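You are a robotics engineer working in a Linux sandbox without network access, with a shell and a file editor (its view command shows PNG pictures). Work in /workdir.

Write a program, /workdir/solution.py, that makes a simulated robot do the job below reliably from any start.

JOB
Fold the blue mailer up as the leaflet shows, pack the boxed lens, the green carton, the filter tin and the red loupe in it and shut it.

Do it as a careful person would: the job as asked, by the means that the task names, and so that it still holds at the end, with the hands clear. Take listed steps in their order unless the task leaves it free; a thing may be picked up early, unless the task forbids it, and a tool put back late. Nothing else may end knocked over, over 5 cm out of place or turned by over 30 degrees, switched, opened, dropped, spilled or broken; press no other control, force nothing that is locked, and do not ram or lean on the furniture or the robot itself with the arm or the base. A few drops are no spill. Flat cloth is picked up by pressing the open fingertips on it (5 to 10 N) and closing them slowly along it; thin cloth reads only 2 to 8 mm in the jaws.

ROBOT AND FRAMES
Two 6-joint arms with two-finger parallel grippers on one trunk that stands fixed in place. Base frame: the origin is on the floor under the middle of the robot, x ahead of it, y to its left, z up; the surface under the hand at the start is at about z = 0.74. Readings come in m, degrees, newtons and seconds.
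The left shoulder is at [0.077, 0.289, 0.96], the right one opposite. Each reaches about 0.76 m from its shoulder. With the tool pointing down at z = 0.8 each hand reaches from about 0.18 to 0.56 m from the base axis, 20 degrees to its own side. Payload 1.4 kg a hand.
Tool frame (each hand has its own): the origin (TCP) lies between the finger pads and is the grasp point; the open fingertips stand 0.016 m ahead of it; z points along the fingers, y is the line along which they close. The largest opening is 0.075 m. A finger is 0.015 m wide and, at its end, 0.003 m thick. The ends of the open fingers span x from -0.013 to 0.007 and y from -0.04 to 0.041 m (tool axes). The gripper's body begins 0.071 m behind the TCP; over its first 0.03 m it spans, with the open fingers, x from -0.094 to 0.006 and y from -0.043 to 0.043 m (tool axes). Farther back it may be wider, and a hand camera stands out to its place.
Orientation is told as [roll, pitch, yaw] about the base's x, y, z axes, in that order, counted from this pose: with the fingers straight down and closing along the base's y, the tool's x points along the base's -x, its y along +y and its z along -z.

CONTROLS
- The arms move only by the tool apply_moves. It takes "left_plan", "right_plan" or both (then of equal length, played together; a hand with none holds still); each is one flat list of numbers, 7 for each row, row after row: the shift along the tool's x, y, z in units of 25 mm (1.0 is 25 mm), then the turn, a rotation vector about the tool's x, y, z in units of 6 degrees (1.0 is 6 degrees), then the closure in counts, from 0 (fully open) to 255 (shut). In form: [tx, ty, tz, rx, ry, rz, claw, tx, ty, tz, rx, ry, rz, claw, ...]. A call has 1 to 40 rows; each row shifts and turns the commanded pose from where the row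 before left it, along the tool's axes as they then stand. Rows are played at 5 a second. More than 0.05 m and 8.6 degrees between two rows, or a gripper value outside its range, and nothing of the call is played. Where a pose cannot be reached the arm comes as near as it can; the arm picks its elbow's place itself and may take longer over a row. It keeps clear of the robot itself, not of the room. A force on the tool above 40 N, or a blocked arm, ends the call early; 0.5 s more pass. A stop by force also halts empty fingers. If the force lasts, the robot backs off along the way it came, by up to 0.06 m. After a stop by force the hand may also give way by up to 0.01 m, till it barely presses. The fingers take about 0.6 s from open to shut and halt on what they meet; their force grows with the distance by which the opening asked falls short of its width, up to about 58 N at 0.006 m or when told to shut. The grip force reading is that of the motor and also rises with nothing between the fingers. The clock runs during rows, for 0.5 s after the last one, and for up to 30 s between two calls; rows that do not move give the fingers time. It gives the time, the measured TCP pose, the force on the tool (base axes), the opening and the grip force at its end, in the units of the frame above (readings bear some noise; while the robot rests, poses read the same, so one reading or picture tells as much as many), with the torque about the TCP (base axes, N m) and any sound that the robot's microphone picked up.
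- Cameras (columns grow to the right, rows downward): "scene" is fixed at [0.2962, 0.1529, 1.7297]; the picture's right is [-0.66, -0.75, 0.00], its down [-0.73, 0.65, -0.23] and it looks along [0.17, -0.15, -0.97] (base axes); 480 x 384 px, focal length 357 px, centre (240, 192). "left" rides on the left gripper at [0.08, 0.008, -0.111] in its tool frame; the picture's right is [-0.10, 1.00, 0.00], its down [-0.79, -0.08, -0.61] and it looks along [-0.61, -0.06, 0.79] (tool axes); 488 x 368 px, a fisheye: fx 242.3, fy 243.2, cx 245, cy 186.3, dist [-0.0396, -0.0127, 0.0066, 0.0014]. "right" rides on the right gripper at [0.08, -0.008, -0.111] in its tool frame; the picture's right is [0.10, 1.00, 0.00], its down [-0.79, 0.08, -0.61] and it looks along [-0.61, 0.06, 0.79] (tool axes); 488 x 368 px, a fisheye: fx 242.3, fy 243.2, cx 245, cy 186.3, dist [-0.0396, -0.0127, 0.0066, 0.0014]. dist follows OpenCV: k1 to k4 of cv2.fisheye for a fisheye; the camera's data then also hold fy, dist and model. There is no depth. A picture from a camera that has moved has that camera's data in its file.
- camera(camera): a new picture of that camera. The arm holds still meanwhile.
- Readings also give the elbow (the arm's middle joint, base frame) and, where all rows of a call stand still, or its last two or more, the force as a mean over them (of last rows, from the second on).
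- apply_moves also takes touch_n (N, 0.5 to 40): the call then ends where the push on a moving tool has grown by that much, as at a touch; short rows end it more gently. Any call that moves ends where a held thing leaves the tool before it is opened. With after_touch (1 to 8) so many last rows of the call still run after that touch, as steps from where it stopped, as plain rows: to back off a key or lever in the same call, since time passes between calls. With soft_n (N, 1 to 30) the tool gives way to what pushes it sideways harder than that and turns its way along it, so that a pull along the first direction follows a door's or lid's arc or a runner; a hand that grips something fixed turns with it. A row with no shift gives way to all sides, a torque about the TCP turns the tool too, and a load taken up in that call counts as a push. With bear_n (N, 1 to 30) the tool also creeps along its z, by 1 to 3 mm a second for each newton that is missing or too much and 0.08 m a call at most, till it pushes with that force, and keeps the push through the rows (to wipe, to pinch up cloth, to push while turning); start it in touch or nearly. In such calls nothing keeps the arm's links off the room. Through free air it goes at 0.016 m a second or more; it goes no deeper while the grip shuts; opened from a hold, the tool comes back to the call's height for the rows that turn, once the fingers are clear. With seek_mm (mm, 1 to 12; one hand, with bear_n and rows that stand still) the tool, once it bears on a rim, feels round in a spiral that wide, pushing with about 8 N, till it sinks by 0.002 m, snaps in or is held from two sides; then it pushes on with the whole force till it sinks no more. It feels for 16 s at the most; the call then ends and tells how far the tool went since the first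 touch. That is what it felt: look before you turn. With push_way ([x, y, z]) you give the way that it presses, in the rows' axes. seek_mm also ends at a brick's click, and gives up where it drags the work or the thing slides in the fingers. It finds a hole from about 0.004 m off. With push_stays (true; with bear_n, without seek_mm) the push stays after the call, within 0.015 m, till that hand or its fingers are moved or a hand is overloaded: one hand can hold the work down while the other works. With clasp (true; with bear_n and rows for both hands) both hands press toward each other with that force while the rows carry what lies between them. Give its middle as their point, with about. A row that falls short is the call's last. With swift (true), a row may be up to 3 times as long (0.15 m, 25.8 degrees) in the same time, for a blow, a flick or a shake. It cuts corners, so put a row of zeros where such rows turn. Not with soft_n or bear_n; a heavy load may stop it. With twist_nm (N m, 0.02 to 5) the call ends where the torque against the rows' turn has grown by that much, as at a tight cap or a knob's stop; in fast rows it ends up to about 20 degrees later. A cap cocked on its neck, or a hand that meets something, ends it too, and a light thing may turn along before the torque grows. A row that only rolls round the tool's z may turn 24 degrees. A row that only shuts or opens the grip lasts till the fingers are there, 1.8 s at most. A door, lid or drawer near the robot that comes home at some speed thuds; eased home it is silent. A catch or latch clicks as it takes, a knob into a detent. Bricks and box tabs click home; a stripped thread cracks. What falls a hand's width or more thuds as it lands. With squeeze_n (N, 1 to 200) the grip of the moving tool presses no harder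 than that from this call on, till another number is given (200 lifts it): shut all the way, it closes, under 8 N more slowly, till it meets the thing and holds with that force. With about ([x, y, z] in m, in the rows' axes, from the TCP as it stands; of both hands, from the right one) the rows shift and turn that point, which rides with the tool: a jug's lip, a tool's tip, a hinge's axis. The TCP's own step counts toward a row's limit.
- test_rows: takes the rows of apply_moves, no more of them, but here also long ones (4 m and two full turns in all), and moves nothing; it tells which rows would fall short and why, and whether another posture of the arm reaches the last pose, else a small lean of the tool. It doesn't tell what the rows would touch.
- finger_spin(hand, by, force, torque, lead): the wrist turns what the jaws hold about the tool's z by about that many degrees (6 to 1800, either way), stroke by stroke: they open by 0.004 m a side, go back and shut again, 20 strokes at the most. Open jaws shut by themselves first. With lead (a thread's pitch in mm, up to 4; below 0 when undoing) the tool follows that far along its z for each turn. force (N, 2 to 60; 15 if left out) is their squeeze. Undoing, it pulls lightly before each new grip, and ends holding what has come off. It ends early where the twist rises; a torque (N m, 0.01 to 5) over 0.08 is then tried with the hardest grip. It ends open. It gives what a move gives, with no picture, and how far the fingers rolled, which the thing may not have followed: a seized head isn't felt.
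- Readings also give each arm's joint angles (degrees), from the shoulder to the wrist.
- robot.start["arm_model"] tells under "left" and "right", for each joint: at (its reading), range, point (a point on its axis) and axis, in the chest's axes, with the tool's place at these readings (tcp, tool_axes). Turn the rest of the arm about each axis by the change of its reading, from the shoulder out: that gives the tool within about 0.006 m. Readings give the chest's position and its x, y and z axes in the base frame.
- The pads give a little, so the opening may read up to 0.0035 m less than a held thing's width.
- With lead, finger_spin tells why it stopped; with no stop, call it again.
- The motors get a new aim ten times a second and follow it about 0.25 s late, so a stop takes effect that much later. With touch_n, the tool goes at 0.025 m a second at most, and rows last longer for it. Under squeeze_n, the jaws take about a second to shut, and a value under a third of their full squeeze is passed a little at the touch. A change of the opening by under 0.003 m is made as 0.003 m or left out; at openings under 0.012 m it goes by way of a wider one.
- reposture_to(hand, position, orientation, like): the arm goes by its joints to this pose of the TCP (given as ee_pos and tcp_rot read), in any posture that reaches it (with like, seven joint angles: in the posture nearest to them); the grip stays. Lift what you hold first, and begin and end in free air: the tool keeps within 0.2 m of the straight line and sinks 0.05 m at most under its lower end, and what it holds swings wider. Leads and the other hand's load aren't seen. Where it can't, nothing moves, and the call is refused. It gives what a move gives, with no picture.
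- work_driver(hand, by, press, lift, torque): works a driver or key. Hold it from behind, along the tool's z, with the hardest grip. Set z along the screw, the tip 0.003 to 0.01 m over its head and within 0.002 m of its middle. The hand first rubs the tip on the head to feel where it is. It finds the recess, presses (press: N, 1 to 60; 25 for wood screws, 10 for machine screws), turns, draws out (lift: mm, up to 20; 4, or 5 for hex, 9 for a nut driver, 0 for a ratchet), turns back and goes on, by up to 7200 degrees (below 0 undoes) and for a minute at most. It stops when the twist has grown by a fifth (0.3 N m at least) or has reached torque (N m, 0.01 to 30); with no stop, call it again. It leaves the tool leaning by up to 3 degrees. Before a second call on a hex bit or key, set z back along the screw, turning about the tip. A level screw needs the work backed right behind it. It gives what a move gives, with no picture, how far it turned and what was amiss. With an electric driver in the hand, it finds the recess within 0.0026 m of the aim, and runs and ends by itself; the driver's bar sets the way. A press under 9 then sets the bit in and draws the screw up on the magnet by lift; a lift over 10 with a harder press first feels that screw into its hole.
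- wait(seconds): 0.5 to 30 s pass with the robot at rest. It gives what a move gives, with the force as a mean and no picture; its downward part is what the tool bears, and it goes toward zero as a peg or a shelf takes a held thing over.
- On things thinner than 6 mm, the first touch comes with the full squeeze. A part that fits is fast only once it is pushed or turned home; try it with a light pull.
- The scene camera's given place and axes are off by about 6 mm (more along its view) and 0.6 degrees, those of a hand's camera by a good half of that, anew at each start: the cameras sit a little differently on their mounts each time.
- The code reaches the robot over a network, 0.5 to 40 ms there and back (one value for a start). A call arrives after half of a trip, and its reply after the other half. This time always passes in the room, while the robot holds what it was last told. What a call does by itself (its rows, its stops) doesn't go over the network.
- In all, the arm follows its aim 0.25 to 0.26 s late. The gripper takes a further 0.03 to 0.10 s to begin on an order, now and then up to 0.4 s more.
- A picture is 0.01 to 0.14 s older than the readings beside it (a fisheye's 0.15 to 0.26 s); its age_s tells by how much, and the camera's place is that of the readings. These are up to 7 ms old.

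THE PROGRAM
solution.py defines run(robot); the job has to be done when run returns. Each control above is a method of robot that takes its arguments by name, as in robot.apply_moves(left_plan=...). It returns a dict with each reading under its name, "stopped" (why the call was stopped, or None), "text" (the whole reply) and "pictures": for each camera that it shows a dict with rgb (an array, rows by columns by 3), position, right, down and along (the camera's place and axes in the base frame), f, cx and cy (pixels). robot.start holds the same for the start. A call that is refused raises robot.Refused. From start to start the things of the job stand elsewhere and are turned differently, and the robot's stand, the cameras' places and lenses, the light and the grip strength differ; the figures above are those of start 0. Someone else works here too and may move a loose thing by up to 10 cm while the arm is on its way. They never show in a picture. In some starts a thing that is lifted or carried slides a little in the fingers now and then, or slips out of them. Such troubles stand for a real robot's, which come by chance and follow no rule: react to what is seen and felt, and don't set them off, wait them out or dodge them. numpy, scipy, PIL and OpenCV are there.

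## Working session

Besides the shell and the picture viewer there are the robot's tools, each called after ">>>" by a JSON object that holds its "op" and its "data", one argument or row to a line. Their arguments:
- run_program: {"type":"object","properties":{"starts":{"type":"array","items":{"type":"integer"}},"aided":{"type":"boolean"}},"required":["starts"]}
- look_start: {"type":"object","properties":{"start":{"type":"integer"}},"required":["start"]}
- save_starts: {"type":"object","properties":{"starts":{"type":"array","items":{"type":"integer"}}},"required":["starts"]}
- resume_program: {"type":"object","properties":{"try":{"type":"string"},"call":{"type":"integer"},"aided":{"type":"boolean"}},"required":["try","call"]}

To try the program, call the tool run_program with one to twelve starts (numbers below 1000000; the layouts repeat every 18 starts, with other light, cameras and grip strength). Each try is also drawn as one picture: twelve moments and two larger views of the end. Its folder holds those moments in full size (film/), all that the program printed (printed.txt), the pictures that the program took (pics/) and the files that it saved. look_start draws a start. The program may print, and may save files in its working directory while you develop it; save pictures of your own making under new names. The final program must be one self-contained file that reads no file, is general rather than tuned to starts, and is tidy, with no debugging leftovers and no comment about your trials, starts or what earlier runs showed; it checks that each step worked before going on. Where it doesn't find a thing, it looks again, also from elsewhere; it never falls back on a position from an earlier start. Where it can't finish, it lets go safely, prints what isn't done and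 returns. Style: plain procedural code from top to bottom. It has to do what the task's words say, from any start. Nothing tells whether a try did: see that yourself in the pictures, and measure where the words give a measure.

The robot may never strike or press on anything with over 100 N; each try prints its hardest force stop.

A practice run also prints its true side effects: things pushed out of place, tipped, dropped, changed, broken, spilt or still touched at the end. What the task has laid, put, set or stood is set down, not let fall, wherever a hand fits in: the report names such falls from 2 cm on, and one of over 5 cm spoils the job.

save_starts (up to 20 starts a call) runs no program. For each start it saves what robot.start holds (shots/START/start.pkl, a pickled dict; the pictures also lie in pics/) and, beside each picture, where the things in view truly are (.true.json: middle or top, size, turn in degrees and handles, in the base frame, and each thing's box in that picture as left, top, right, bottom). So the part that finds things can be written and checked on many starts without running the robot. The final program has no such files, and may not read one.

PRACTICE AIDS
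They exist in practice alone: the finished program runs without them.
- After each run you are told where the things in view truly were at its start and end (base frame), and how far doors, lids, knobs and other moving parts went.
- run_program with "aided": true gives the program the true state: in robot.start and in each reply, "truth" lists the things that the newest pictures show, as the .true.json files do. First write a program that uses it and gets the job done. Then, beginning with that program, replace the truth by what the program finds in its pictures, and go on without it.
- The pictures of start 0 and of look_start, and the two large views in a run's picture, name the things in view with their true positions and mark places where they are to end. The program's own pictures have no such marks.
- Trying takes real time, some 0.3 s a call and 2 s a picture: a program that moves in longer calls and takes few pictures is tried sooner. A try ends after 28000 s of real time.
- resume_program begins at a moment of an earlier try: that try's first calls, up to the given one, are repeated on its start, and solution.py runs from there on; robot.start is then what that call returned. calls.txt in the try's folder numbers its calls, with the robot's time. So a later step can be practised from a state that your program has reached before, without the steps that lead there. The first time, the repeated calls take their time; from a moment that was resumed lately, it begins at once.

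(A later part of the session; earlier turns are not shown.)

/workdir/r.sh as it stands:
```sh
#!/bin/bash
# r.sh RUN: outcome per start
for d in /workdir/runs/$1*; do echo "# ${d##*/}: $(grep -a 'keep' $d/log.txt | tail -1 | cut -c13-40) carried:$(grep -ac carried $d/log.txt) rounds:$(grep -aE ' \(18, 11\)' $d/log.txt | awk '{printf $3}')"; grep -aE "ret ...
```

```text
truly, parts that move: blue mailer left front ear turns from 90 (shut) to 0 (open) degrees: -0 at the start, -77.9 to 170 on the way, 89.5 at the end; blue mailer front wall turns from 90 (shut) to 0 (open) degrees: 0 at the start, 0 to 161.5 on the way, 89.4 at the end; blue mailer left outer wall turns from 90 (shut) to 0 (open) degrees: -0 at the start, -0 to 90.7 on the way, 89.5 at the end; blue mailer right front ear turns from 90 (shut) to 0 (open) degrees: -0 at the start, -77.9 to 170.1 on the way, 89.5 at the end; blue mailer left wall top turns from 90 (shut) to 0 (open) degrees: 0 at the start, 0 to 98.7 on the way, 92.9 at the end; blue mailer left inner wall turns from 90 (shut) to 0 (open) degrees: 0 at the start, 0 to 111.2 on the way, 86.4 at the end; blue mailer right outer wall turns from 90 (shut) to 0 (open) degrees: -0 at the start, -0.6 to 91 on the way, 89.5 at the end; blue mailer left back ear turns from 90 (shut) to 0 (open) degrees: 0 at the start, -0.2 to 172 on the way, 89.5 at the end
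Pushing the mailer: a pose is out of the left arm's reach.
Trying to lock the left side: the left arm was stopped: stopped in row 2 (left hand): the force on the tool passed its limit at 40 N (the readings are from after the stop); the commanded pose is now the measured one.

start 45: the program ran to its end; ended at 1515 s after 712 calls; force stops 0; side effects: none; picture: runs/118_start45/film.png
truly, at the start (base frame, m): blue mailer middle [0.343, 0.021, 0.741], turned -84.0 degrees; boxed lens middle [0.386, 0.372, 0.753], turned -152.0 degrees; blue mailer inside top [0.347, 0.021, 0.743], turned -84.0 degrees; green carton middle [0.425, 0.247, 0.751], turned -14.0 degrees; filter tin middle [0.482, -0.371, 0.75], turned 25.0 degrees; red loupe middle [0.402, -0.314, 0.754], turned -134.0 degrees; blue mailer right front ear middle [0.269, -0.103, 0.741], turned to -0.0 degrees (shut 90.0, open 0.0); blue mailer right wall top middle [0.359, -0.133, 0.741], turned to 0.0 degrees (shut 90.0, open 0.0); blue mailer right outer wall middle [0.356, -0.101, 0.741], turned to -0.0 degrees (shut 90.0, open 0.0); blue mailer right inner wall middle [0.362, -0.165, 0.741], turned to 0.0 degrees (shut 90.0, open 0.0); blue mailer right back ear middle [0.441, -0.085, 0.741], turned to 0.0 degrees (shut 90.0, open 0.0); blue mailer front wall middle [0.256, 0.012, 0.741], turned to 0.0 degrees (shut 90.0, open 0.0); blue mailer left outer wall middle [0.33, 0.143, 0.741], turned to -0.0 degrees (shut 90.0, open 0.0); blue mailer left wall top middle [0.327, 0.175, 0.741], turned to 0.0 degrees (shut 90.0, open 0.0); blue mailer left front ear middle [0.245, 0.127, 0.741], turned to -0.0 degrees (shut 90.0, open 0.0); blue mailer left inner wall middle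 [0.323, 0.207, 0.741], turned to 0.0 degrees (shut 90.0, open 0.0)
truly, at the end (base frame, m): green carton middle [0.436, -0.026, 0.754], turned -91.0 degrees; blue mailer left wall top middle [0.394, 0.094, 0.8], turned to 89.0 degrees (shut 90.0, open 0.0); blue mailer right wall top middle [0.399, -0.087, 0.8], turned to 90.1 degrees (shut 90.0, open 0.0); blue mailer left outer wall middle [0.394, 0.097, 0.771], turned to 89.5 degrees (shut 90.0, open 0.0); blue mailer right outer wall middle [0.399, -0.09, 0.771], turned to 89.5 degrees (shut 90.0, open 0.0); blue mailer left inner wall middle [0.394, 0.09, 0.771], turned to 90.3 degrees (shut 90.0, open 0.0); blue mailer right lid wing middle [0.399, -0.079, 0.776], turned to 89.6 degrees (shut 90.0, open 0.0); blue mailer lid middle [0.397, 0.003, 0.797], turned to 91.1 degrees (shut 90.0, open 0.0); blue mailer front wall middle [0.337, 0.002, 0.77], turned to 89.4 degrees (shut 90.0, open 0.0); blue mailer tuck flap middle [0.343, 0.002, 0.769], turned to 95.7 degrees (shut 90.0, open 0.0); blue mailer back wall middle [0.455, 0.005, 0.771], turned to 91.3 degrees (shut 90.0, open 0.0)
truly, parts that move: blue mailer right front ear turns from 90 (shut) to 0 (open) degrees: -0 at the start, -77.7 to 170.3 on the way, 89.5 at the end; blue mailer right wall top turns from 90 (shut) to 0 (open) degrees: 0 at the start, -0.1 to 99.1 on the way, 90.1 at the end; blue mailer right outer wall turns from 90 (shut) to 0 (open) degrees: -0 at the start, -0 to 90.9 on the way, 89.5 at the end; blue mailer right inner wall turns from 90 (shut) to 0 (open) degrees: 0 at the start, 0 to 107.9 on the way, 89.2 at the end; blue mailer right back ear turns from 90 (shut) to 0 (open) degrees: 0 at the start, -0.7 to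 172 on the way, 89.5 at the end; blue mailer front wall turns from 90 (shut) to 0 (open) degrees: 0 at the start, 0 to 161.5 on the way, 89.4 at the end; blue mailer left outer wall turns from 90 (shut) to 0 (open) degrees: -0 at the start, -0 to 90.6 on the way, 89.5 at the end; blue mailer left wall top turns from 90 (shut) to 0 (open) degrees: 0 at the start, 0 to 98.9 on the way, 89 at the end
Pushing the mailer: a pose is out of the right arm's reach.
Pushing the mailer: a pose is out of the right arm's reach.

start 47: the program ran to its end; ended at 1653 s after 752 calls; force stops 1, the hardest at 40 N; side effects: none; picture: runs/118_start47/film.png
truly, at the start (base frame, m): blue mailer middle [0.486, -0.035, 0.741], turned 75.0 degrees; boxed lens middle [0.336, 0.29, 0.753], turned -96.0 degrees; blue mailer inside top [0.482, -0.034, 0.743], turned 75.0 degrees; green carton middle [0.622, 0.265, 0.751], turned -84.0 degrees; filter tin middle [0.637, -0.287, 0.75], turned -132.0 degrees; red loupe middle [0.415, -0.309, 0.754], turned 77.0 degrees; blue mailer right lid wing middle [0.343, 0.111, 0.741], turned to 0.0 degrees (shut 90.0, open 0.0); blue mailer tuck flap middle [0.238, 0.032, 0.741], turned to -0.0 degrees (shut 90.0, open 0.0); blue mailer lid middle [0.317, 0.011, 0.741], turned to -0.0 degrees (shut 90.0, open 0.0); blue mailer left lid wing middle [0.289, -0.089, 0.741], turned to 0.0 degrees (shut 90.0, open 0.0); blue mailer right back ear middle [0.432, 0.1, 0.741], turned to 0.0 degrees (shut 90.0, open 0.0); blue mailer left back ear middle [0.372, -0.124, 0.741], turned to 0.0 degrees (shut 90.0, open 0.0); blue mailer back wall middle [0.401, -0.012, 0.741], turned to -0.0 degrees (shut 90.0, open 0.0);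 blue mailer left wall top middle [0.445, -0.184, 0.741], turned to 0.0 degrees (shut 90.0, open 0.0); blue mailer left inner wall middle [0.437, -0.215, 0.741], turned to 0.0 degrees (shut 90.0, open 0.0); blue mailer left outer wall middle [0.454, -0.153, 0.741], turned to -0.0 degrees (shut 90.0, open 0.0)
truly, at the end (base frame, m): green carton middle [0.418, -0.05, 0.754], turned -95.0 degrees; blue mailer right wall top middle [0.382, -0.102, 0.8], turned to 80.4 degrees (shut 90.0, open 0.0); blue mailer right outer wall middle [0.381, -0.105, 0.771], turned to 89.6 degrees (shut 90.0, open 0.0); blue mailer right inner wall middle [0.382, -0.098, 0.772], turned to 98.8 degrees (shut 90.0, open 0.0); blue mailer left wall top middle [0.395, 0.078, 0.8], turned to 90.2 degrees (shut 90.0, open 0.0); blue mailer left outer wall middle [0.395, 0.082, 0.771], turned to 89.5 degrees (shut 90.0, open 0.0); blue mailer left inner wall middle [0.395, 0.074, 0.771], turned to 89.1 degrees (shut 90.0, open 0.0); blue mailer lid middle [0.389, -0.012, 0.797], turned to 91.2 degrees (shut 90.0, open 0.0); blue mailer front wall middle [0.329, -0.007, 0.77], turned to 89.4 degrees (shut 90.0, open 0.0); blue mailer back wall middle [0.447, -0.016, 0.771], turned to 91.3 degrees (shut 90.0, open 0.0)
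truly, parts that move: blue mailer right lid wing turns from 90 (shut) to 0 (open) degrees: 0 at the start, -0.6 to 172 on the way, 89 at the end; blue mailer tuck flap turns from 90 (shut) to 0 (open) degrees: -0 at the start, -0 to 172 on the way, 95.8 at the end; blue mailer lid turns from 90 (shut) to 0 (open) degrees: -0 at the start, -0.9 to 91.3 on the way, 91.2 at the end; blue mailer left lid wing turns from 90 (shut) to 0 (open) degrees: 0 at the start, -1.7 to 172 on the way, 96.9 at the end; blue mailer right back ear turns from 90 (shut) to 0 (open) degrees: 0 at the start, 0 to 172 on the way, 89.5 at the end; blue mailer left back ear turns from 90 (shut) to 0 (open) degrees: 0 at the start, -0.1 to 172 on the way, 89.5 at the end; blue mailer back wall turns from 90 (shut) to 0 (open) degrees: -0 at the start, -0.2 to 133.8 on the way, 91.3 at the end; blue mailer left wall top turns from 90 (shut) to 0 (open) degrees: 0 at the start, -0.3 to 98.9 on the way, 90.2 at the end
Trying to lock the right side: the right arm fell short of a pose.
Trying to pack the green carton: the green carton does not get down into the mailer.

start 48: the program ran to its end; ended at 1579 s after 728 calls; force stops 0; side effects: none; picture: runs/118_start48/film.png
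truly, at the start (base frame, m): blue mailer middle [0.416, -0.07, 0.741], turned 75.0 degrees; boxed lens middle [0.382, 0.319, 0.753], turned 64.0 degrees; blue mailer inside top [0.412, -0.069, 0.743], turned 75.0 degrees; green carton middle [0.492, 0.244, 0.751], turned -17.0 degrees; filter tin middle [0.239, -0.294, 0.75], turned -136.0 degrees; red loupe middle [0.409, -0.34, 0.754], turned 98.0 degrees; blue mailer left outer wall middle [0.385, -0.188, 0.741], turned to -0.0 degrees (shut 90.0, open 0.0); blue mailer right lid wing middle [0.273, 0.076, 0.741], turned to 0.0 degrees (shut 90.0, open 0.0); blue mailer left back ear middle [0.302, -0.159, 0.741], turned to 0.0 degrees (shut 90.0, open 0.0); blue mailer left wall top middle [0.376, -0.219, 0.741], turned to 0.0 degrees (shut 90.0, open 0.0); blue mailer right back ear middle [0.362, 0.065, 0.741], turned to 0.0 degrees (shut 90.0, open 0.0); blue mailer left inner wall middle [0.368, -0.25, 0.741], turned to 0.0 degrees (shut 90.0, open 0.0); blue mailer left front ear middle [0.47, -0.204, 0.741], turned to -0.0 degrees (shut 90.0, open 0.0); blue mailer back wall middle [0.331, -0.047, 0.741], turned to -0.0 degrees (shut 90.0, open 0.0); blue mailer left lid wing middle [0.22, -0.124, 0.741], turned to 0.0 degrees (shut 90.0, open 0.0); blue mailer right wall top middle [0.456, 0.08, 0.741], turned to 0.0 degrees (shut 90.0, open 0.0)
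truly, at the end (base frame, m): blue mailer middle [0.412, 0.004, 0.741], turned -89.0 degrees; green carton middle [0.445, -0.024, 0.754], turned -91.0 degrees; blue mailer left wall top middle [0.411, 0.094, 0.8], turned to 89.1 degrees (shut 90.0, open 0.0); blue mailer right wall top middle [0.413, -0.086, 0.8], turned to 89.3 degrees (shut 90.0, open 0.0); blue mailer left outer wall middle [0.411, 0.098, 0.771], turned to 89.5 degrees (shut 90.0, open 0.0); blue mailer left inner wall middle [0.411, 0.09, 0.771], turned to 90.2 degrees (shut 90.0, open 0.0); blue mailer left lid wing middle [0.411, 0.085, 0.776], turned to 93.2 degrees (shut 90.0, open 0.0); blue mailer right outer wall middle [0.413, -0.09, 0.771], turned to 89.5 degrees (shut 90.0, open 0.0); blue mailer right inner wall middle [0.413, -0.082, 0.771], turned to 90.0 degrees (shut 90.0, open 0.0); blue mailer right lid wing middle [0.413, -0.077, 0.776], turned to 93.9 degrees (shut 90.0, open 0.0); blue mailer front wall middle [0.353, 0.003, 0.77], turned to 89.4 degrees (shut 90.0, open 0.0); blue mailer lid middle [0.413, 0.004, 0.797], turned to 91.2 degrees (shut 90.0, open 0.0); blue mailer tuck flap middle [0.359, 0.003, 0.769], turned to 96.0 degrees (shut 90.0, open 0.0); blue mailer back wall middle [0.471, 0.005, 0.771], turned to 91.3 degrees (shut 90.0, open 0.0)
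truly, parts that move: blue mailer left outer wall turns from 90 (shut) to 0 (open) degrees: -0 at the start, -0 to 90.6 on the way, 89.5 at the end; blue mailer right lid wing turns from 90 (shut) to 0 (open) degrees: 0 at the start, -0.3 to 172 on the way, 93.9 at the end; blue mailer left back ear turns from 90 (shut) to 0 (open) degrees: 0 at the start, 0 to 172 on the way, 89.5 at the end; blue mailer left wall top turns from 90 (shut) to 0 (open) degrees: 0 at the start, 0 to 99.3 on the way, 89.1 at the end; blue mailer right back ear turns from 90 (shut) to 0 (open) degrees: 0 at the start, 0 to 172 on the way, 89.5 at the end; blue mailer left inner wall turns from 90 (shut) to 0 (open) degrees: 0 at the start, 0 to 110.2 on the way, 90.2 at the end; blue mailer left front ear turns from 90 (shut) to 0 (open) degrees: -0 at the start, -78 to 169.5 on the way, 89.5 at the end; blue mailer back wall turns from 90 (shut) to 0 (open) degrees: -0 at the start, -0 to 132.3 on the way, 91.3 at the end
Trying to clear the filter tin away: the filter tin is no longer where it was.
Trying to pack the red loupe: the right arm was stopped: stopped in row 8 (right hand): the held thing left the tool; the commanded pose is now the measured one.

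start 49: the program ran to its end; ended at 1734 s after 839 calls; force stops 1, the hardest at 40 N; side effects: none; picture: runs/118_start49/film.png
truly, at the start (base frame, m): blue mailer middle [0.325, 0.035, 0.741], turned -69.0 degrees; boxed lens middle [0.545, 0.278, 0.753], turned 35.0 degrees; blue mailer inside top [0.329, 0.036, 0.743], turned -69.0 degrees; green carton middle [0.374, 0.357, 0.751], turned 43.0 degrees; filter tin middle [0.401, -0.243, 0.75], turned -48.0 degrees; red loupe middle [0.264, -0.294, 0.754], turned 16.0 degrees; blue mailer left back ear middle [0.365, 0.174, 0.741], turned to 0.0 degrees (shut 90.0, open 0.0); blue mailer right front ear middle [0.285, -0.105, 0.741], turned to -0.0 degrees (shut 90.0, open 0.0); blue mailer left outer wall middle [0.281, 0.149, 0.741], turned to -0.0 degrees (shut 90.0, open 0.0); blue mailer right outer wall middle [0.369, -0.08, 0.741], turned to -0.0 degrees (shut 90.0, open 0.0); blue mailer right wall top middle [0.38, -0.11, 0.741], turned to 0.0 degrees (shut 90.0, open 0.0); blue mailer left wall top middle [0.27, 0.179, 0.741], turned to 0.0 degrees (shut 90.0, open 0.0); blue mailer right inner wall middle [0.392, -0.14, 0.741], turned to 0.0 degrees (shut 90.0, open 0.0); blue mailer left lid wing middle [0.452, 0.194, 0.741], turned to 0.0 degrees (shut 90.0, open 0.0); blue mailer back wall middle [0.408, 0.066, 0.741], turned to -0.0 degrees (shut 90.0, open 0.0); blue mailer left inner wall middle [0.259, 0.209, 0.741], turned to 0.0 degrees (shut 90.0, open 0.0)
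truly, at the end (base frame, m): blue mailer middle [0.382, -0.009, 0.741], turned -91.0 degrees; boxed lens middle [0.378, 0.028, 0.756], turned 88.0 degrees; blue mailer inside top [0.386, -0.009, 0.743], turned -91.0 degrees; green carton middle [0.374, 0.357, 0.751], turned 43.0 degrees; filter tin middle [0.366, -0.408, 0.75], turned -20.0 degrees; red loupe middle [0.428, -0.412, 0.754], turned 97.0 degrees; blue mailer right wall top middle [0.379, -0.099, 0.8], turned to 88.4 degrees (shut 90.0, open 0.0); blue mailer right lid wing middle [0.417, -0.087, 0.858], turned to 103.3 degrees (shut 90.0, open 0.0); mailer leaflet middle [0.758, 0.132, 0.873], turned -91.0 degrees; blue mailer right outer wall middle [0.379, -0.103, 0.771], turned to 89.5 degrees (shut 90.0, open 0.0); blue mailer right inner wall middle [0.38, -0.096, 0.771], turned to 90.8 degrees (shut 90.0, open 0.0); blue mailer right back ear middle [0.412, -0.1, 0.769], turned to 89.5 degrees (shut 90.0, open 0.0); blue mailer left outer wall middle [0.384, 0.084, 0.771], turned to 89.6 degrees (shut 90.0, open 0.0); blue mailer left wall top middle [0.384, 0.081, 0.8], turned to 81.8 degrees (shut 90.0, open 0.0); blue mailer left inner wall middle [0.384, 0.077, 0.772], turned to 97.4 degrees (shut 90.0, open 0.0); blue mailer left lid wing middle [0.421, 0.067, 0.858], turned to 103.4 degrees (shut 90.0, open 0.0)
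truly, parts that move: blue mailer left back ear turns from 90 (shut) to 0 (open) degrees: 0 at the start, 0 to 172 on the way, 89.5 at the end; blue mailer right front ear turns from 90 (shut) to 0 (open) degrees: -0 at the start, -78.9 to 170.4 on the way, 89.5 at the end; blue mailer left outer wall turns from 90 (shut) to 0 (open) degrees: -0 at the start, -0 to 90.7 on the way, 89.6 at the end; blue mailer right outer wall turns from 90 (shut) to 0 (open) degrees: -0 at the start, -0 to 90.9 on the way, 89.5 at the end; blue mailer right wall top turns from 90 (shut) to 0 (open) degrees: 0 at the start, 0 to 98.7 on the way, 88.4 at the end; blue mailer left wall top turns from 90 (shut) to 0 (open) degrees: 0 at the start, 0 to 99.3 on the way, 81.8 at the end; blue mailer right inner wall turns from 90 (shut) to 0 (open) degrees: 0 at the start, 0 to 99.2 on the way, 90.8 at the end; blue mailer left lid wing turns from 90 (shut) to 0 (open) degrees: 0 at the start, -0.7 to 172 on the way, 103.4 at the end
Trying to clear the filter tin away: the filter tin is no longer where it was.
Pushing the mailer: a pose is out of the right arm's reach.
Pushing the mailer: the left arm was stopped: stopped in row 8 (left hand): the force on the tool passed its limit at 40 N (the readings are from after the stop); the commanded pose is now the measured one.
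Trying to fold the tuck flap: a crease does not give way.
Trying to lock the left side: the left arm fell short of a pose.
Trying to pack the boxed lens: the left arm was stopped: stopped in row 5 (left hand): the held thing left the tool; the commanded pose is now the measured one.
Trying to pack the boxed lens: the boxed lens is not to be seen.
Trying to pack the boxed lens: the boxed lens is not to be seen.
Trying to pack the boxed lens: the boxed lens is not to be seen.
Trying to pack the boxed lens: the boxed lens is not to be seen.
Trying to pack the boxed lens: the boxed lens is not to be seen.

start 50: the program ran to its end; ended at 1525 s after 709 calls; force stops 0; side effects: none; picture: runs/118_start50/film.png
truly, at the start (base frame, m): blue mailer middle [0.432, -0.122, 0.741], turned 0.0 degrees; boxed lens middle [0.39, 0.236, 0.753], turned -85.0 degrees; blue mailer inside top [0.432, -0.118, 0.743], turned 0.0 degrees; green carton middle [0.289, 0.302, 0.751], turned -104.0 degrees; filter tin middle [0.349, -0.301, 0.75], turned 94.0 degrees; red loupe middle [0.322, -0.437, 0.754], turned 65.0 degrees; blue mailer left front ear middle [0.316, -0.209, 0.741], turned to -0.0 degrees (shut 90.0, open 0.0); blue mailer left lid wing middle [0.328, 0.054, 0.741], turned to 0.0 degrees (shut 90.0, open 0.0); blue mailer left outer wall middle [0.309, -0.122, 0.741], turned to -0.0 degrees (shut 90.0, open 0.0); blue mailer front wall middle [0.432, -0.21, 0.741], turned to 0.0 degrees (shut 90.0, open 0.0); blue mailer left wall top middle [0.277, -0.122, 0.741], turned to -0.0 degrees (shut 90.0, open 0.0); blue mailer tuck flap middle [0.431, 0.135, 0.741], turned to -0.0 degrees (shut 90.0, open 0.0); blue mailer lid middle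 [0.432, 0.053, 0.741], turned to -0.0 degrees (shut 90.0, open 0.0); blue mailer left inner wall middle [0.245, -0.122, 0.741], turned to -0.0 degrees (shut 90.0, open 0.0); blue mailer left back ear middle [0.316, -0.035, 0.741], turned to 0.0 degrees (shut 90.0, open 0.0); blue mailer back wall middle [0.432, -0.034, 0.741], turned to -0.0 degrees (shut 90.0, open 0.0)
truly, at the end (base frame, m): green carton middle [0.444, -0.036, 0.754], turned -95.0 degrees; red loupe middle [0.396, -0.035, 0.757], turned 165.0 degrees; blue mailer left wall top middle [0.416, 0.083, 0.8], turned to 80.6 degrees (shut 90.0, open 0.0); blue mailer right wall top middle [0.413, -0.098, 0.799], turned to 90.5 degrees (shut 90.0, open 0.0); blue mailer left outer wall middle [0.416, 0.086, 0.771], turned to 89.6 degrees (shut 90.0, open 0.0); blue mailer left inner wall middle [0.416, 0.079, 0.772], turned to 98.6 degrees (shut 90.0, open 0.0); blue mailer left lid wing middle [0.416, 0.073, 0.776], turned to 93.1 degrees (shut 90.0, open 0.0); blue mailer right outer wall middle [0.413, -0.101, 0.771], turned to 89.5 degrees (shut 90.0, open 0.0); blue mailer right inner wall middle [0.413, -0.094, 0.771], turned to 88.8 degrees (shut 90.0, open 0.0); blue mailer right lid wing middle [0.413, -0.088, 0.776], turned to 95.0 degrees (shut 90.0, open 0.0); blue mailer front wall middle [0.355, -0.006, 0.77], turned to 89.4 degrees (shut 90.0, open 0.0); blue mailer tuck flap middle [0.361, -0.007, 0.769], turned to 95.8 degrees (shut 90.0, open 0.0); blue mailer lid middle [0.415, -0.007, 0.797], turned to 91.2 degrees (shut 90.0, open 0.0); blue mailer back wall middle [0.473, -0.008, 0.771], turned to 91.3 degrees (shut 90.0, open 0.0)
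truly, parts that move: blue mailer left front ear turns from 90 (shut) to 0 (open) degrees: -0 at the start, -78.9 to 170.2 on the way, 89.5 at the end; blue mailer left lid wing turns from 90 (shut) to 0 (open) degrees: 0 at the start, -1.1 to 172 on the way, 93.1 at the end; blue mailer left outer wall turns from 90 (shut) to 0 (open) degrees: -0 at the start, -0 to 90.6 on the way, 89.6 at the end; blue mailer front wall turns from 90 (shut) to 0 (open) degrees: 0 at the start, 0 to 161.8 on the way, 89.4 at the end; blue mailer left wall top turns from 90 (shut) to 0 (open) degrees: -0 at the start, -0.3 to 99.5 on the way, 80.6 at the end; blue mailer tuck flap turns from 90 (shut) to 0 (open) degrees: -0 at the start, -0 to 172 on the way, 95.8 at the end; blue mailer lid turns from 90 (shut) to 0 (open) degrees: -0 at the start, -0.7 to 91.2 on the way, 91.2 at the end; blue mailer left inner wall turns from 90 (shut) to 0 (open) degrees: -0 at the start, -0.2 to 109.9 on the way, 98.6 at the end
Trying to fold the tuck flap: the right arm was stopped: stopped in row 13 (right hand): the arm was blocked (hand on something outside); the commanded pose is now the measured one.
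Trying to lock the left side: the left arm fell short of a pose.

start 51: the program ran to its end; ended at 1935 s after 910 calls; force stops 0; side effects: red loupe was dropped, not set down; red loupe was let fall 7 cm into its place; picture: runs/118_start51/film.png
truly, at the start (base frame, m): blue mailer middle [0.409, -0.049, 0.741], turned -109.0 degrees; boxed lens middle [0.576, 0.228, 0.753], turned -111.0 degrees; blue mailer inside top [0.413, -0.05, 0.743], turned -109.0 degrees; green carton middle [0.465, 0.236, 0.751], turned 135.0 degrees; filter tin middle [0.616, -0.313, 0.75], turned -62.0 degrees; red loupe middle [0.442, -0.297, 0.754], turned 111.0 degrees; blue mailer left front ear middle [0.366, 0.09, 0.741], turned to -0.0 degrees (shut 90.0, open 0.0); blue mailer front wall middle [0.326, -0.02, 0.741], turned to 0.0 degrees (shut 90.0, open 0.0); blue mailer left outer wall middle [0.45, 0.067, 0.741], turned to -0.0 degrees (shut 90.0, open 0.0); blue mailer left wall top middle [0.46, 0.098, 0.741], turned to 0.0 degrees (shut 90.0, open 0.0); blue mailer right front ear middle [0.289, -0.13, 0.741], turned to -0.0 degrees (shut 90.0, open 0.0); blue mailer left inner wall middle [0.471, 0.128, 0.741], turned to 0.0 degrees (shut 90.0, open 0.0); blue mailer right outer wall middle [0.369, -0.164, 0.741], turned to -0.0 degrees (shut 90.0, open 0.0); blue mailer left back ear middle [0.529, 0.032, 0.741], turned to 0.0 degrees (shut 90.0, open 0.0); blue mailer back wall middle [0.493, -0.078, 0.741], turned to -0.0 degrees (shut 90.0, open 0.0); blue mailer right inner wall middle [0.348, -0.225, 0.741], turned to 0.0 degrees (shut 90.0, open 0.0)
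truly, at the end (base frame, m): blue mailer middle [0.422, 0.017, 0.741], turned -92.0 degrees; boxed lens middle [0.461, 0.052, 0.756], turned -97.0 degrees; blue mailer inside top [0.426, 0.017, 0.743], turned -92.0 degrees; green carton middle [0.454, -0.015, 0.754], turned 85.0 degrees; filter tin middle [0.409, 0.049, 0.753], turned 38.0 degrees; red loupe middle [0.382, -0.218, 0.757], turned -54.0 degrees; blue mailer left wall top middle [0.425, 0.108, 0.8], turned to 89.6 degrees (shut 90.0, open 0.0); blue mailer left lid wing middle [0.464, 0.096, 0.859], turned to 96.7 degrees (shut 90.0, open 0.0); blue mailer left outer wall middle [0.425, 0.111, 0.771], turned to 89.5 degrees (shut 90.0, open 0.0); blue mailer left inner wall middle [0.425, 0.104, 0.771], turned to 89.7 degrees (shut 90.0, open 0.0); blue mailer right wall top middle [0.42, -0.073, 0.8], turned to 86.7 degrees (shut 90.0, open 0.0); blue mailer right lid wing middle [0.46, -0.065, 0.859], turned to 90.5 degrees (shut 90.0, open 0.0); blue mailer right outer wall middle [0.42, -0.076, 0.771], turned to 89.5 degrees (shut 90.0, open 0.0); blue mailer tuck flap middle [0.461, 0.016, 0.922], turned to 74.4 degrees (shut 90.0, open 0.0); blue mailer front wall middle [0.364, 0.019, 0.77], turned to 90.5 degrees (shut 90.0, open 0.0); blue mailer lid middle [0.483, 0.016, 0.857], turned to -1.3 degrees (shut 90.0, open 0.0)
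truly, parts that move: blue mailer left front ear turns from 90 (shut) to 0 (open) degrees: -0 at the start, -72.6 to 170 on the way, 89.5 at the end; blue mailer front wall turns from 90 (shut) to 0 (open) degrees: 0 at the start, 0 to 160.6 on the way, 90.5 at the end; blue mailer left outer wall turns from 90 (shut) to 0 (open) degrees: -0 at the start, -0 to 90.8 on the way, 89.5 at the end; blue mailer left wall top turns from 90 (shut) to 0 (open) degrees: 0 at the start, 0 to 98.4 on the way, 89.6 at the end; blue mailer right front ear turns from 90 (shut) to 0 (open) degrees: -0 at the start, -72.6 to 170.2 on the way, 89.5 at the end; blue mailer left inner wall turns from 90 (shut) to 0 (open) degrees: 0 at the start, 0 to 110.5 on the way, 89.7 at the end; blue mailer right outer wall turns from 90 (shut) to 0 (open) degrees: -0 at the start, -0.8 to 90.6 on the way, 89.5 at the end; blue mailer left back ear turns from 90 (shut) to 0 (open) degrees: 0 at the start, 0 to 172 on the way, 89.5 at the end
Trying to clear the green carton away: the left arm was stopped: stopped in row 16 (left hand): the held thing left the tool; the commanded pose is now the measured one.
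Trying to fold the right front ear: the fingers have not caught the card.
Trying to pack the green carton: the left arm was stopped: stopped in row 9 (left hand): the held thing left the tool; the commanded pose is now the measured one.
Trying to pack the green carton: the left arm was stopped: stopped in row 1 (left hand): the held thing left the tool; the commanded pose is now the measured one.
Trying to pack the red loupe: the right arm was stopped: stopped in row 12 (right hand): the held thing left the tool; the commanded pose is now the measured one.
Trying to pack the red loupe: the red loupe is not to be seen.
Trying to pack the red loupe: the red loupe is not to be seen.
Trying to pack the red loupe: the red loupe is not to be seen.
Trying to pack the red loupe: the red loupe is not to be seen.
Trying to pack the red loupe: the red loupe is not to be seen.

start 52: the program ran to its end; ended at 1555 s after 714 calls; force stops 0; side effects: none; picture: runs/118_start52/film.png
truly, at the start (base frame, m): blue mailer middle [0.458, -0.103, 0.741], turned -117.0 degrees; boxed lens middle [0.385, 0.156, 0.753], turned -27.0 degrees; blue mailer inside top [0.462, -0.105, 0.743], turned -117.0 degrees; green carton middle [0.488, 0.23, 0.751], turned -111.0 degrees; filter tin middle [0.571, -0.542, 0.75], turned -114.0 degrees; red loupe middle [0.411, -0.41, 0.754], turned 66.0 degrees; blue mailer right inner wall middle [0.373, -0.269, 0.741], turned to 0.0 degrees (shut 90.0, open 0.0); blue mailer right wall top middle [0.387, -0.241, 0.741], turned to 0.0 degrees (shut 90.0, open 0.0); blue mailer left front ear middle [0.434, 0.04, 0.741], turned to -0.0 degrees (shut 90.0, open 0.0); blue mailer right outer wall middle [0.402, -0.212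, 0.741], turned to -0.0 degrees (shut 90.0, open 0.0)
truly, at the end (base frame, m): green carton middle [0.442, -0.03, 0.754], turned -92.0 degrees; blue mailer right wall top middle [0.408, -0.091, 0.8], turned to 89.9 degrees (shut 90.0, open 0.0); blue mailer left wall top middle [0.408, 0.089, 0.8], turned to 89.9 degrees (shut 90.0, open 0.0); blue mailer right outer wall middle [0.408, -0.095, 0.771], turned to 89.5 degrees (shut 90.0, open 0.0); blue mailer left outer wall middle [0.408, 0.092, 0.771], turned to 89.5 degrees (shut 90.0, open 0.0); blue mailer right inner wall middle [0.408, -0.088, 0.771], turned to 89.4 degrees (shut 90.0, open 0.0); blue mailer right lid wing middle [0.408, -0.083, 0.776], turned to 91.1 degrees (shut 90.0, open 0.0); blue mailer left inner wall middle [0.408, 0.085, 0.771], turned to 89.4 degrees (shut 90.0, open 0.0); blue mailer left lid wing middle [0.408, 0.08, 0.776], turned to 92.5 degrees (shut 90.0, open 0.0); blue mailer front wall middle [0.349, -0.001, 0.77], turned to 89.4 degrees (shut 90.0, open 0.0); blue mailer lid middle [0.408, -0.001, 0.797], turned to 91.2 degrees (shut 90.0, open 0.0); blue mailer tuck flap middle [0.355, -0.001, 0.769], turned to 95.8 degrees (shut 90.0, open 0.0); blue mailer back wall middle [0.466, -0.001, 0.771], turned to 91.3 degrees (shut 90.0, open 0.0)
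truly, parts that move: blue mailer right inner wall turns from 90 (shut) to 0 (open) degrees: 0 at the start, -0.1 to 104.5 on the way, 89.4 at the end; blue mailer right wall top turns from 90 (shut) to 0 (open) degrees: 0 at the start, -0.2 to 98.4 on the way, 89.9 at the end; blue mailer left front ear turns from 90 (shut) to 0 (open) degrees: -0 at the start, -77.4 to 170 on the way, 89.5 at the end; blue mailer right outer wall turns from 90 (shut) to 0 (open) degrees: -0 at the start, -0.4 to 90.9 on the way, 89.5 at the end; blue mailer left inner wall turns from 90 (shut) to 0 (open) degrees: 0 at the start, 0 to 100.2 on the way, 89.4 at the end; blue mailer left wall top turns from 90 (shut) to 0 (open) degrees: 0 at the start, 0 to 99.1 on the way, 89.9 at the end; blue mailer right front ear turns from 90 (shut) to 0 (open) degrees: -0 at the start, -77.4 to 170 on the way, 89.5 at the end; blue mailer right back ear turns from 90 (shut) to 0 (open) degrees: 0 at the start, -0.1 to 172 on the way, 89.5 at the end
Trying to clear the boxed lens away: the boxed lens is no longer where it was.
Pushing the mailer: a pose is out of the left arm's reach.

start 53: the program ran to its end; ended at 1246 s after 631 calls; force stops 1, the hardest at 51 N; side effects: none; picture: runs/118_start53/film.png
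truly, at the start (base frame, m): blue mailer middle [0.51, -0.112, 0.741], turned 158.0 degrees; boxed lens middle [0.552, 0.288, 0.753], turned -171.0 degrees; blue mailer inside top [0.509, -0.116, 0.743], turned 158.0 degrees; green carton middle [0.597, 0.107, 0.751], turned -99.0 degrees; filter tin middle [0.416, -0.485, 0.75], turned -173.0 degrees; red loupe middle [0.64, -0.488, 0.754], turned -113.0 degrees; blue mailer right lid wing middle [0.348, -0.235, 0.741], turned to 0.0 degrees (shut 90.0, open 0.0); blue mailer lid middle [0.444, -0.273, 0.741], turned to -0.0 degrees (shut 90.0, open 0.0); blue mailer tuck flap middle [0.412, -0.35, 0.741], turned to -0.0 degrees (shut 90.0, open 0.0); blue mailer right back ear middle [0.37, -0.148, 0.741], turned to 0.0 degrees (shut 90.0, open 0.0); blue mailer back wall middle [0.477, -0.194, 0.741], turned to -0.0 degrees (shut 90.0, open 0.0); blue mailer right outer wall middle [0.397, -0.065, 0.741], turned to -0.0 degrees (shut 90.0, open 0.0); blue mailer left lid wing middle [0.539, -0.314, 0.741], turned to 0.0 degrees (shut 90.0, open 0.0); blue mailer right wall top middle [0.367, -0.053, 0.741], turned to -0.0 degrees (shut 90.0, open 0.0); blue mailer right inner wall middle [0.338, -0.041, 0.741], turned to -0.0 degrees (shut 90.0, open 0.0); blue mailer left back ear middle [0.585, -0.236, 0.741], turned to 0.0 degrees (shut 90.0, open 0.0)
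truly, at the end (base frame, m): blue mailer middle [0.425, 0.004, 0.741], turned -94.0 degrees; boxed lens middle [0.406, 0.402, 0.753], turned -121.0 degrees; blue mailer inside top [0.429, 0.003, 0.743], turned -94.0 degrees; green carton middle [0.585, 0.388, 0.751], turned -31.0 degrees; filter tin middle [0.416, -0.485, 0.75], turned -173.0 degrees; red loupe middle [0.64, -0.488, 0.754], turned -113.0 degrees; blue mailer left wall top middle [0.431, 0.094, 0.8], turned to 90.3 degrees (shut 90.0, open 0.0); blue mailer left lid wing middle [0.492, 0.102, 0.858], turned to -0.4 degrees (shut 90.0, open 0.0); blue mailer left front ear middle [0.399, 0.096, 0.769], turned to 89.5 degrees (shut 90.0, open 0.0); blue mailer left outer wall middle [0.432, 0.097, 0.771], turned to 89.5 degrees (shut 90.0, open 0.0); blue mailer left inner wall middle [0.431, 0.09, 0.771], turned to 89.0 degrees (shut 90.0, open 0.0); blue mailer left back ear middle [0.465, 0.091, 0.77], turned to 89.5 degrees (shut 90.0, open 0.0); blue mailer tuck flap middle [0.458, 0.001, 0.921], turned to 74.4 degrees (shut 90.0, open 0.0); blue mailer front wall middle [0.366, 0.008, 0.77], turned to 90.6 degrees (shut 90.0, open 0.0); blue mailer lid middle [0.483, -0.001, 0.857], turned to 1.5 degrees (shut 90.0, open 0.0); blue mailer back wall middle [0.484, -0.001, 0.771], turned to 89.2 degrees (shut 90.0, open 0.0)
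truly, parts that move: blue mailer right lid wing turns from 90 (shut) to 0 (open) degrees: 0 at the start, -1 to 0.1 on the way, -0.8 at the end; blue mailer lid turns from 90 (shut) to 0 (open) degrees: -0 at the start, -0.1 to 11.7 on the way, 1.5 at the end; blue mailer tuck flap turns from 90 (shut) to 0 (open) degrees: -0 at the start, -0.1 to 172 on the way, 74.4 at the end; blue mailer right back ear turns from 90 (shut) to 0 (open) degrees: 0 at the start, 0 to 172 on the way, 89.5 at the end; blue mailer back wall turns from 90 (shut) to 0 (open) degrees: -0 at the start, -0.1 to 129.1 on the way, 89.2 at the end; blue mailer right outer wall turns from 90 (shut) to 0 (open) degrees: -0 at the start, -1.2 to 90.7 on the way, 89.5 at the end; blue mailer left lid wing turns from 90 (shut) to 0 (open) degrees: 0 at the start, -0.4 to 1 on the way, -0.4 at the end; blue mailer right wall top turns from 90 (shut) to 0 (open) degrees: -0 at the start, -0.2 to 98.5 on the way, 86 at the end
Trying to lock the right side: the right arm was stopped: stopped in row 1 (right hand): the force on the tool passed its limit at 51 N (the readings are from after the stop); the commanded pose is now the measured one.
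Trying to lock the left side: the mailer is not to be seen.
Trying to lock the left side: the mailer is not to be seen.
Trying to lock the left side: the mailer is not to be seen.

start 43: the program ran to its end; ended at 1693 s after 777 calls; force stops 1, the hardest at 40 N; side effects: none; picture: runs/118_start43/film.png
truly, at the start (base frame, m): blue mailer middle [0.346, -0.045, 0.741], turned -90.0 degrees; boxed lens middle [0.488, 0.225, 0.753], turned 117.0 degrees; blue mailer inside top [0.35, -0.045, 0.743], turned -90.0 degrees; green carton middle [0.392, 0.282, 0.751], turned 154.0 degrees; filter tin middle [0.4, -0.363, 0.75], turned -111.0 degrees; red loupe middle [0.481, -0.302, 0.754], turned 150.0 degrees; blue mailer left wall top middle [0.347, 0.11, 0.741], turned to 0.0 degrees (shut 90.0, open 0.0); blue mailer right wall top middle [0.345, -0.2, 0.741], turned to 0.0 degrees (shut 90.0, open 0.0); blue mailer right outer wall middle [0.346, -0.168, 0.741], turned to -0.0 degrees (shut 90.0, open 0.0); blue mailer left outer wall middle [0.347, 0.077, 0.741], turned to -0.0 degrees (shut 90.0, open 0.0); blue mailer left inner wall middle [0.347, 0.141, 0.741], turned to 0.0 degrees (shut 90.0, open 0.0); blue mailer right inner wall middle [0.345, -0.232, 0.741], turned to 0.0 degrees (shut 90.0, open 0.0); blue mailer left front ear middle [0.26, 0.071, 0.741], turned to -0.0 degrees (shut 90.0, open 0.0); blue mailer right back ear middle [0.432, -0.162, 0.741], turned to 0.0 degrees (shut 90.0, open 0.0); blue mailer right front ear middle [0.259, -0.161, 0.741], turned to -0.0 degrees (shut 90.0, open 0.0); blue mailer left back ear middle [0.433, 0.07, 0.741], turned to 0.0 degrees (shut 90.0, open 0.0)
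truly, at the end (base frame, m): green carton middle [0.446, -0.02, 0.754], turned 91.0 degrees; blue mailer left wall top middle [0.407, 0.1, 0.8], turned to 90.3 degrees (shut 90.0, open 0.0); blue mailer right wall top middle [0.416, -0.08, 0.799], turned to 91.7 degrees (shut 90.0, open 0.0); blue mailer left outer wall middle [0.407, 0.103, 0.771], turned to 89.5 degrees (shut 90.0, open 0.0); blue mailer left inner wall middle [0.407, 0.096, 0.771], turned to 89.0 degrees (shut 90.0, open 0.0); blue mailer right outer wall middle [0.416, -0.084, 0.771], turned to 89.5 degrees (shut 90.0, open 0.0); blue mailer left lid wing middle [0.408, 0.09, 0.776], turned to 95.8 degrees (shut 90.0, open 0.0); blue mailer right inner wall middle [0.415, -0.076, 0.771], turned to 87.6 degrees (shut 90.0, open 0.0); blue mailer right lid wing middle [0.415, -0.072, 0.776], turned to 90.4 degrees (shut 90.0, open 0.0); blue mailer right back ear middle [0.448, -0.079, 0.769], turned to 89.5 degrees (shut 90.0, open 0.0); blue mailer front wall middle [0.352, 0.007, 0.77], turned to 89.4 degrees (shut 90.0, open 0.0); blue mailer lid middle [0.412, 0.01, 0.797], turned to 91.2 degrees (shut 90.0, open 0.0); blue mailer tuck flap middle [0.358, 0.007, 0.769], turned to 95.7 degrees (shut 90.0, open 0.0); blue mailer back wall middle [0.47, 0.013, 0.771], turned to 91.3 degrees (shut 90.0, open 0.0)
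truly, parts that move: blue mailer left wall top turns from 90 (shut) to 0 (open) degrees: 0 at the start, -0.1 to 99.4 on the way, 90.3 at the end; blue mailer right wall top turns from 90 (shut) to 0 (open) degrees: 0 at the start, 0 to 98.6 on the way, 91.7 at the end; blue mailer right outer wall turns from 90 (shut) to 0 (open) degrees: -0 at the start, -0 to 91.1 on the way, 89.5 at the end; blue mailer left outer wall turns from 90 (shut) to 0 (open) degrees: -0 at the start, -0 to 90.7 on the way, 89.5 at the end; blue mailer left inner wall turns from 90 (shut) to 0 (open) degrees: 0 at the start, 0 to 110.8 on the way, 89 at the end; blue mailer right inner wall turns from 90 (shut) to 0 (open) degrees: 0 at the start, 0 to 104.7 on the way, 87.6 at the end; blue mailer left front ear turns from 90 (shut) to 0 (open) degrees: -0 at the start, -77.2 to 170.7 on the way, 89.5 at the end; blue mailer right back ear turns from 90 (shut) to 0 (open) degrees: 0 at the start, -0.6 to 172 on the way, 89.5 at the end
Pushing the mailer: the right arm was stopped: stopped in row 20 (right hand): the force on the tool passed its limit at 40 N (the readings are from after the stop); the commanded pose is now the measured one.
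Trying to lock the right side: the right arm fell short of a pose.
```

```bash
cd /workdir && ./r.sh 118 330 | grep -v "not to be seen"
```

```text
# 118_start36: ShutLid call 759  carried:1 rounds:
retry LockLeftSide call 608: the left arm was stopped: stopped in row 2 (left hand): the force on the tool passed its limit at 68 N (the readings are from after the stop);  | glide:123 < squeeze:344 < lock_side:354 < close_side:379 < in_the_middle:38 l:[92. 32. 18.] g18 r:[ 69. 63. 104.] g2 
retry LockLeftSide call 639: the left arm was stopped: stopped in row 2 (left hand): the force on the tool passed its limit at 40 N (the readings are from after the stop);  | glide:123 < squeeze:344 < lock_side:354 < close_side:379 < in_the_middle:38 l:[91. 29. 14.] g18 r:[69. 63. 99.] g2 topL=93 innerL=86 X=389
# 118_start39: ShutLid call 745  carried:1 rounds:
# 118_start41: ShutLid call 729  carried:2 rounds:
retry SlideMailePlace call 199: a pose is out of the left arm's reach | glide:123 < push_along:79 l:[212. 58. 2.] g0 r:[314. 207. 169.] g0 X=405 Y=-17 yaw=-153
retry LockLeftSide call 592: the left arm was stopped: stopped in row 2 (left hand): the force on the tool passed its limit at 40 N (the readings are from after the stop);  | glide:123 < squeeze:344 < lock_side:354 < close_side:379 < in_the_middle:38 l:[95. 29. 13.] g19 r:[ 68. 63. 104.] g2 topL=93 innerL=86
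# 118_start43: ShutLid call 777  carried:1 rounds:
retry SlideMailePlace call 208: the right arm was stopped: stopped in row 20 (right hand): the force on the tool passed its limit at 40 N (the readings are from after the stop);  | glide:123 < push_along:75 l:[ 367. -141. 172.] g0 r:[-213. -23. 4.] g0 X=338 Y=-28 yaw=-116
retry LockRightSide call 526: the right arm fell short of a pose | glide:123 < squeeze:344 < lock_side:357 < close_side:379 < in_the_middle:38 l:[ 70. 62. 100.] g2 r:[88. 27. 14.] g14 
# 118_start45: ShutLid call 712  carried:2 rounds:
retry SlideMailePlace call 180: a pose is out of the right arm's reach | glide:123 < push_along:79 l:[342. 185. 170.] g0 r:[212. 163. 0.] g0 X=372 Y=-5 yaw=-33
retry SlideMailePlace call 188: a pose is out of the right arm's reach | glide:123 < push_along:79 l:[ 271. -264. 171.] g18 r:[-23. 213. 3.] g0 X=393 Y=9 yaw=-22
# 118_start47: ShutLid call 752  carried:2 rounds:
retry LockRightSide call 483: the right arm fell short of a pose | glide:123 < squeeze:344 < lock_side:357 < close_side:379 < in_the_middle:38 l:[72. 62. 95.] g2 r:[90. 33. 17.] g14 back=86 topR=80 innerR=99
retry PackCarto call 687: the green carton does not get down into the mailer | lower_into_mailer:120 < pack:166 l:[-45. 39. 31.] g55 r:[ 366. -105. 169.] g62 
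# 118_start48: ShutLid call 728  carried:1 rounds:
retry ClearTin call 171: the filter tin is no longer where it was | pick:78 < park:141 < clear_away:153 l:[ 391. -217. 171.] g75 r:[ 263. -112. 57.] g75 
retry PackLoupe call 675: the right arm was stopped: stopped in row 8 (right hand): the held thing left the tool;  | travel:214 < lower_into_mailer:114 < pack:166 l:[ 359. -105. 166.] g62 r:[280. -14. 83.] g31 
# 118_start49: StraiMaile call 676  carried:2 rounds:
retry ClearTin call 163: the filter tin is no longer where it was | pick:78 < park:141 < clear_away:153 l:[309. 95. 171.] g75 r:[274. -27. 56.] g75 
retry SlideMailePlace call 190: a pose is out of the right arm's reach | glide:123 < push_along:79 l:[310. 92. 170.] g75 r:[188. 155. -20.] g0 X=412 Y=73 yaw=-37
retry SlideMailePlace call 197: the left arm was stopped: stopped in row 8 (left hand): the force on the tool passed its limit at 40 N (the readings are from after the stop);  | glide:123 < push_along:75 l:[ 70. -200. 2.] g0 r:[436. 163. 173.] g18 
retry FoldTuckFlap call 255: a crease does not give way | crack:51 < fold_tuck:117 < <lambda>:49 l:[273. -3. 26.] g57 r:[-172. -2. 2.] g0 
retry LockLeftSide call 613: the left arm fell short of a pose | glide:123 < squeeze:344 < lock_side:357 < close_side:379 < in_the_middle:38 l:[95. 29. 17.] g14 r:[ 67. 63. 107.] g2 innerL=98
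retry PackLens call 683: the left arm was stopped: stopped in row 5 (left hand): the held thing left the tool;  | glide:123 < lower_into_mailer:116 < pack:166 l:[ 34. -19. 88.] g38 r:[ 362. -110. 176.] g61 tuck=88
FAIL PackLens
# 118_start50: ShutLid call 709  carried:2 rounds:
retry FoldTuckFlap call 223: the right arm was stopped: stopped in row 13 (right hand): the arm was blocked (hand on something outside);  | glide:123 < hold:6 < fold_tuck:115 < <lambda>:49 l:[ 352. -155. 170.] g0 r:[-164. -3. 4.] g0 
retry LockLeftSide call 582: the left arm fell short of a pose | glide:123 < squeeze:344 < lock_side:357 < close_side:379 < in_the_middle:38 l:[91. 32. 20.] g14 r:[ 68. 62. 105.] g2 
# 118_start51: PackTin call 762  carried:1 rounds:
retry ClearCarto call 167: the left arm was stopped: stopped in row 16 (left hand): the held thing left the tool;  | travel:214 < put_down:96 < park:142 < clear_away:153 l:[448. 13. 79.] g43 r:[336. 3. 173.] g0 
retry FoldRightFrontEar call 429: the fingers have not caught the card | pinch:19 < hold_front:208 < fold_front_ear:248 < in_the_middle:38 l:[ 31. -61. 25.] g24 r:[ 369. -110. 170.] g0 
retry PackCarto call 718: the left arm was stopped: stopped in row 9 (left hand): the held thing left the tool;  | travel:214 < lower_into_mailer:114 < pack:166 l:[156. 210. 280.] g37 r:[ 389. -105. 171.] g61 
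retry PackCarto call 731: the left arm was stopped: stopped in row 1 (left hand): the held thing left the tool;  | travel:214 < lower_into_mailer:114 < pack:166 l:[243. 201. 57.] g26 r:[ 388. -104. 170.] g75 
retry PackLoupe call 768: the right arm was stopped: stopped in row 12 (right hand): the held thing left the tool;  | travel:214 < lower_into_mailer:114 < pack:166 l:[ 343. -128. 172.] g62 r:[235. -14. 98.] g2 
FAIL PackLoupe
# 118_start52: ShutLid call 714  carried:2 rounds:
retry ClearLens call 154: the boxed lens is no longer where it was | pick:78 < park:141 < clear_away:153 l:[ 209. -186. 56.] g75 r:[301. -17. 171.] g0 
retry SlideMailePlace call 206: a pose is out of the left arm's reach | glide:123 < push_along:79 l:[ 22. 205. 1.] g0 r:[ 289. -275. 171.] g0 X=418 Y=11 yaw=-158
# 118_start53: CreasLeftSide call 577 outer carried:1 rounds:
retry LockRightSide call 447: the right arm was stopped: stopped in row 1 (right hand): the force on the tool passed its limit at 51 N (the readings are from after the stop);  | glide:123 < squeeze:344 < lock_side:354 < close_side:379 < in_the_middle:38 l:[70. 61. 98.] g2 r:[85. 34. 17.] g14 Y=2
FAIL LockLeftSide
```

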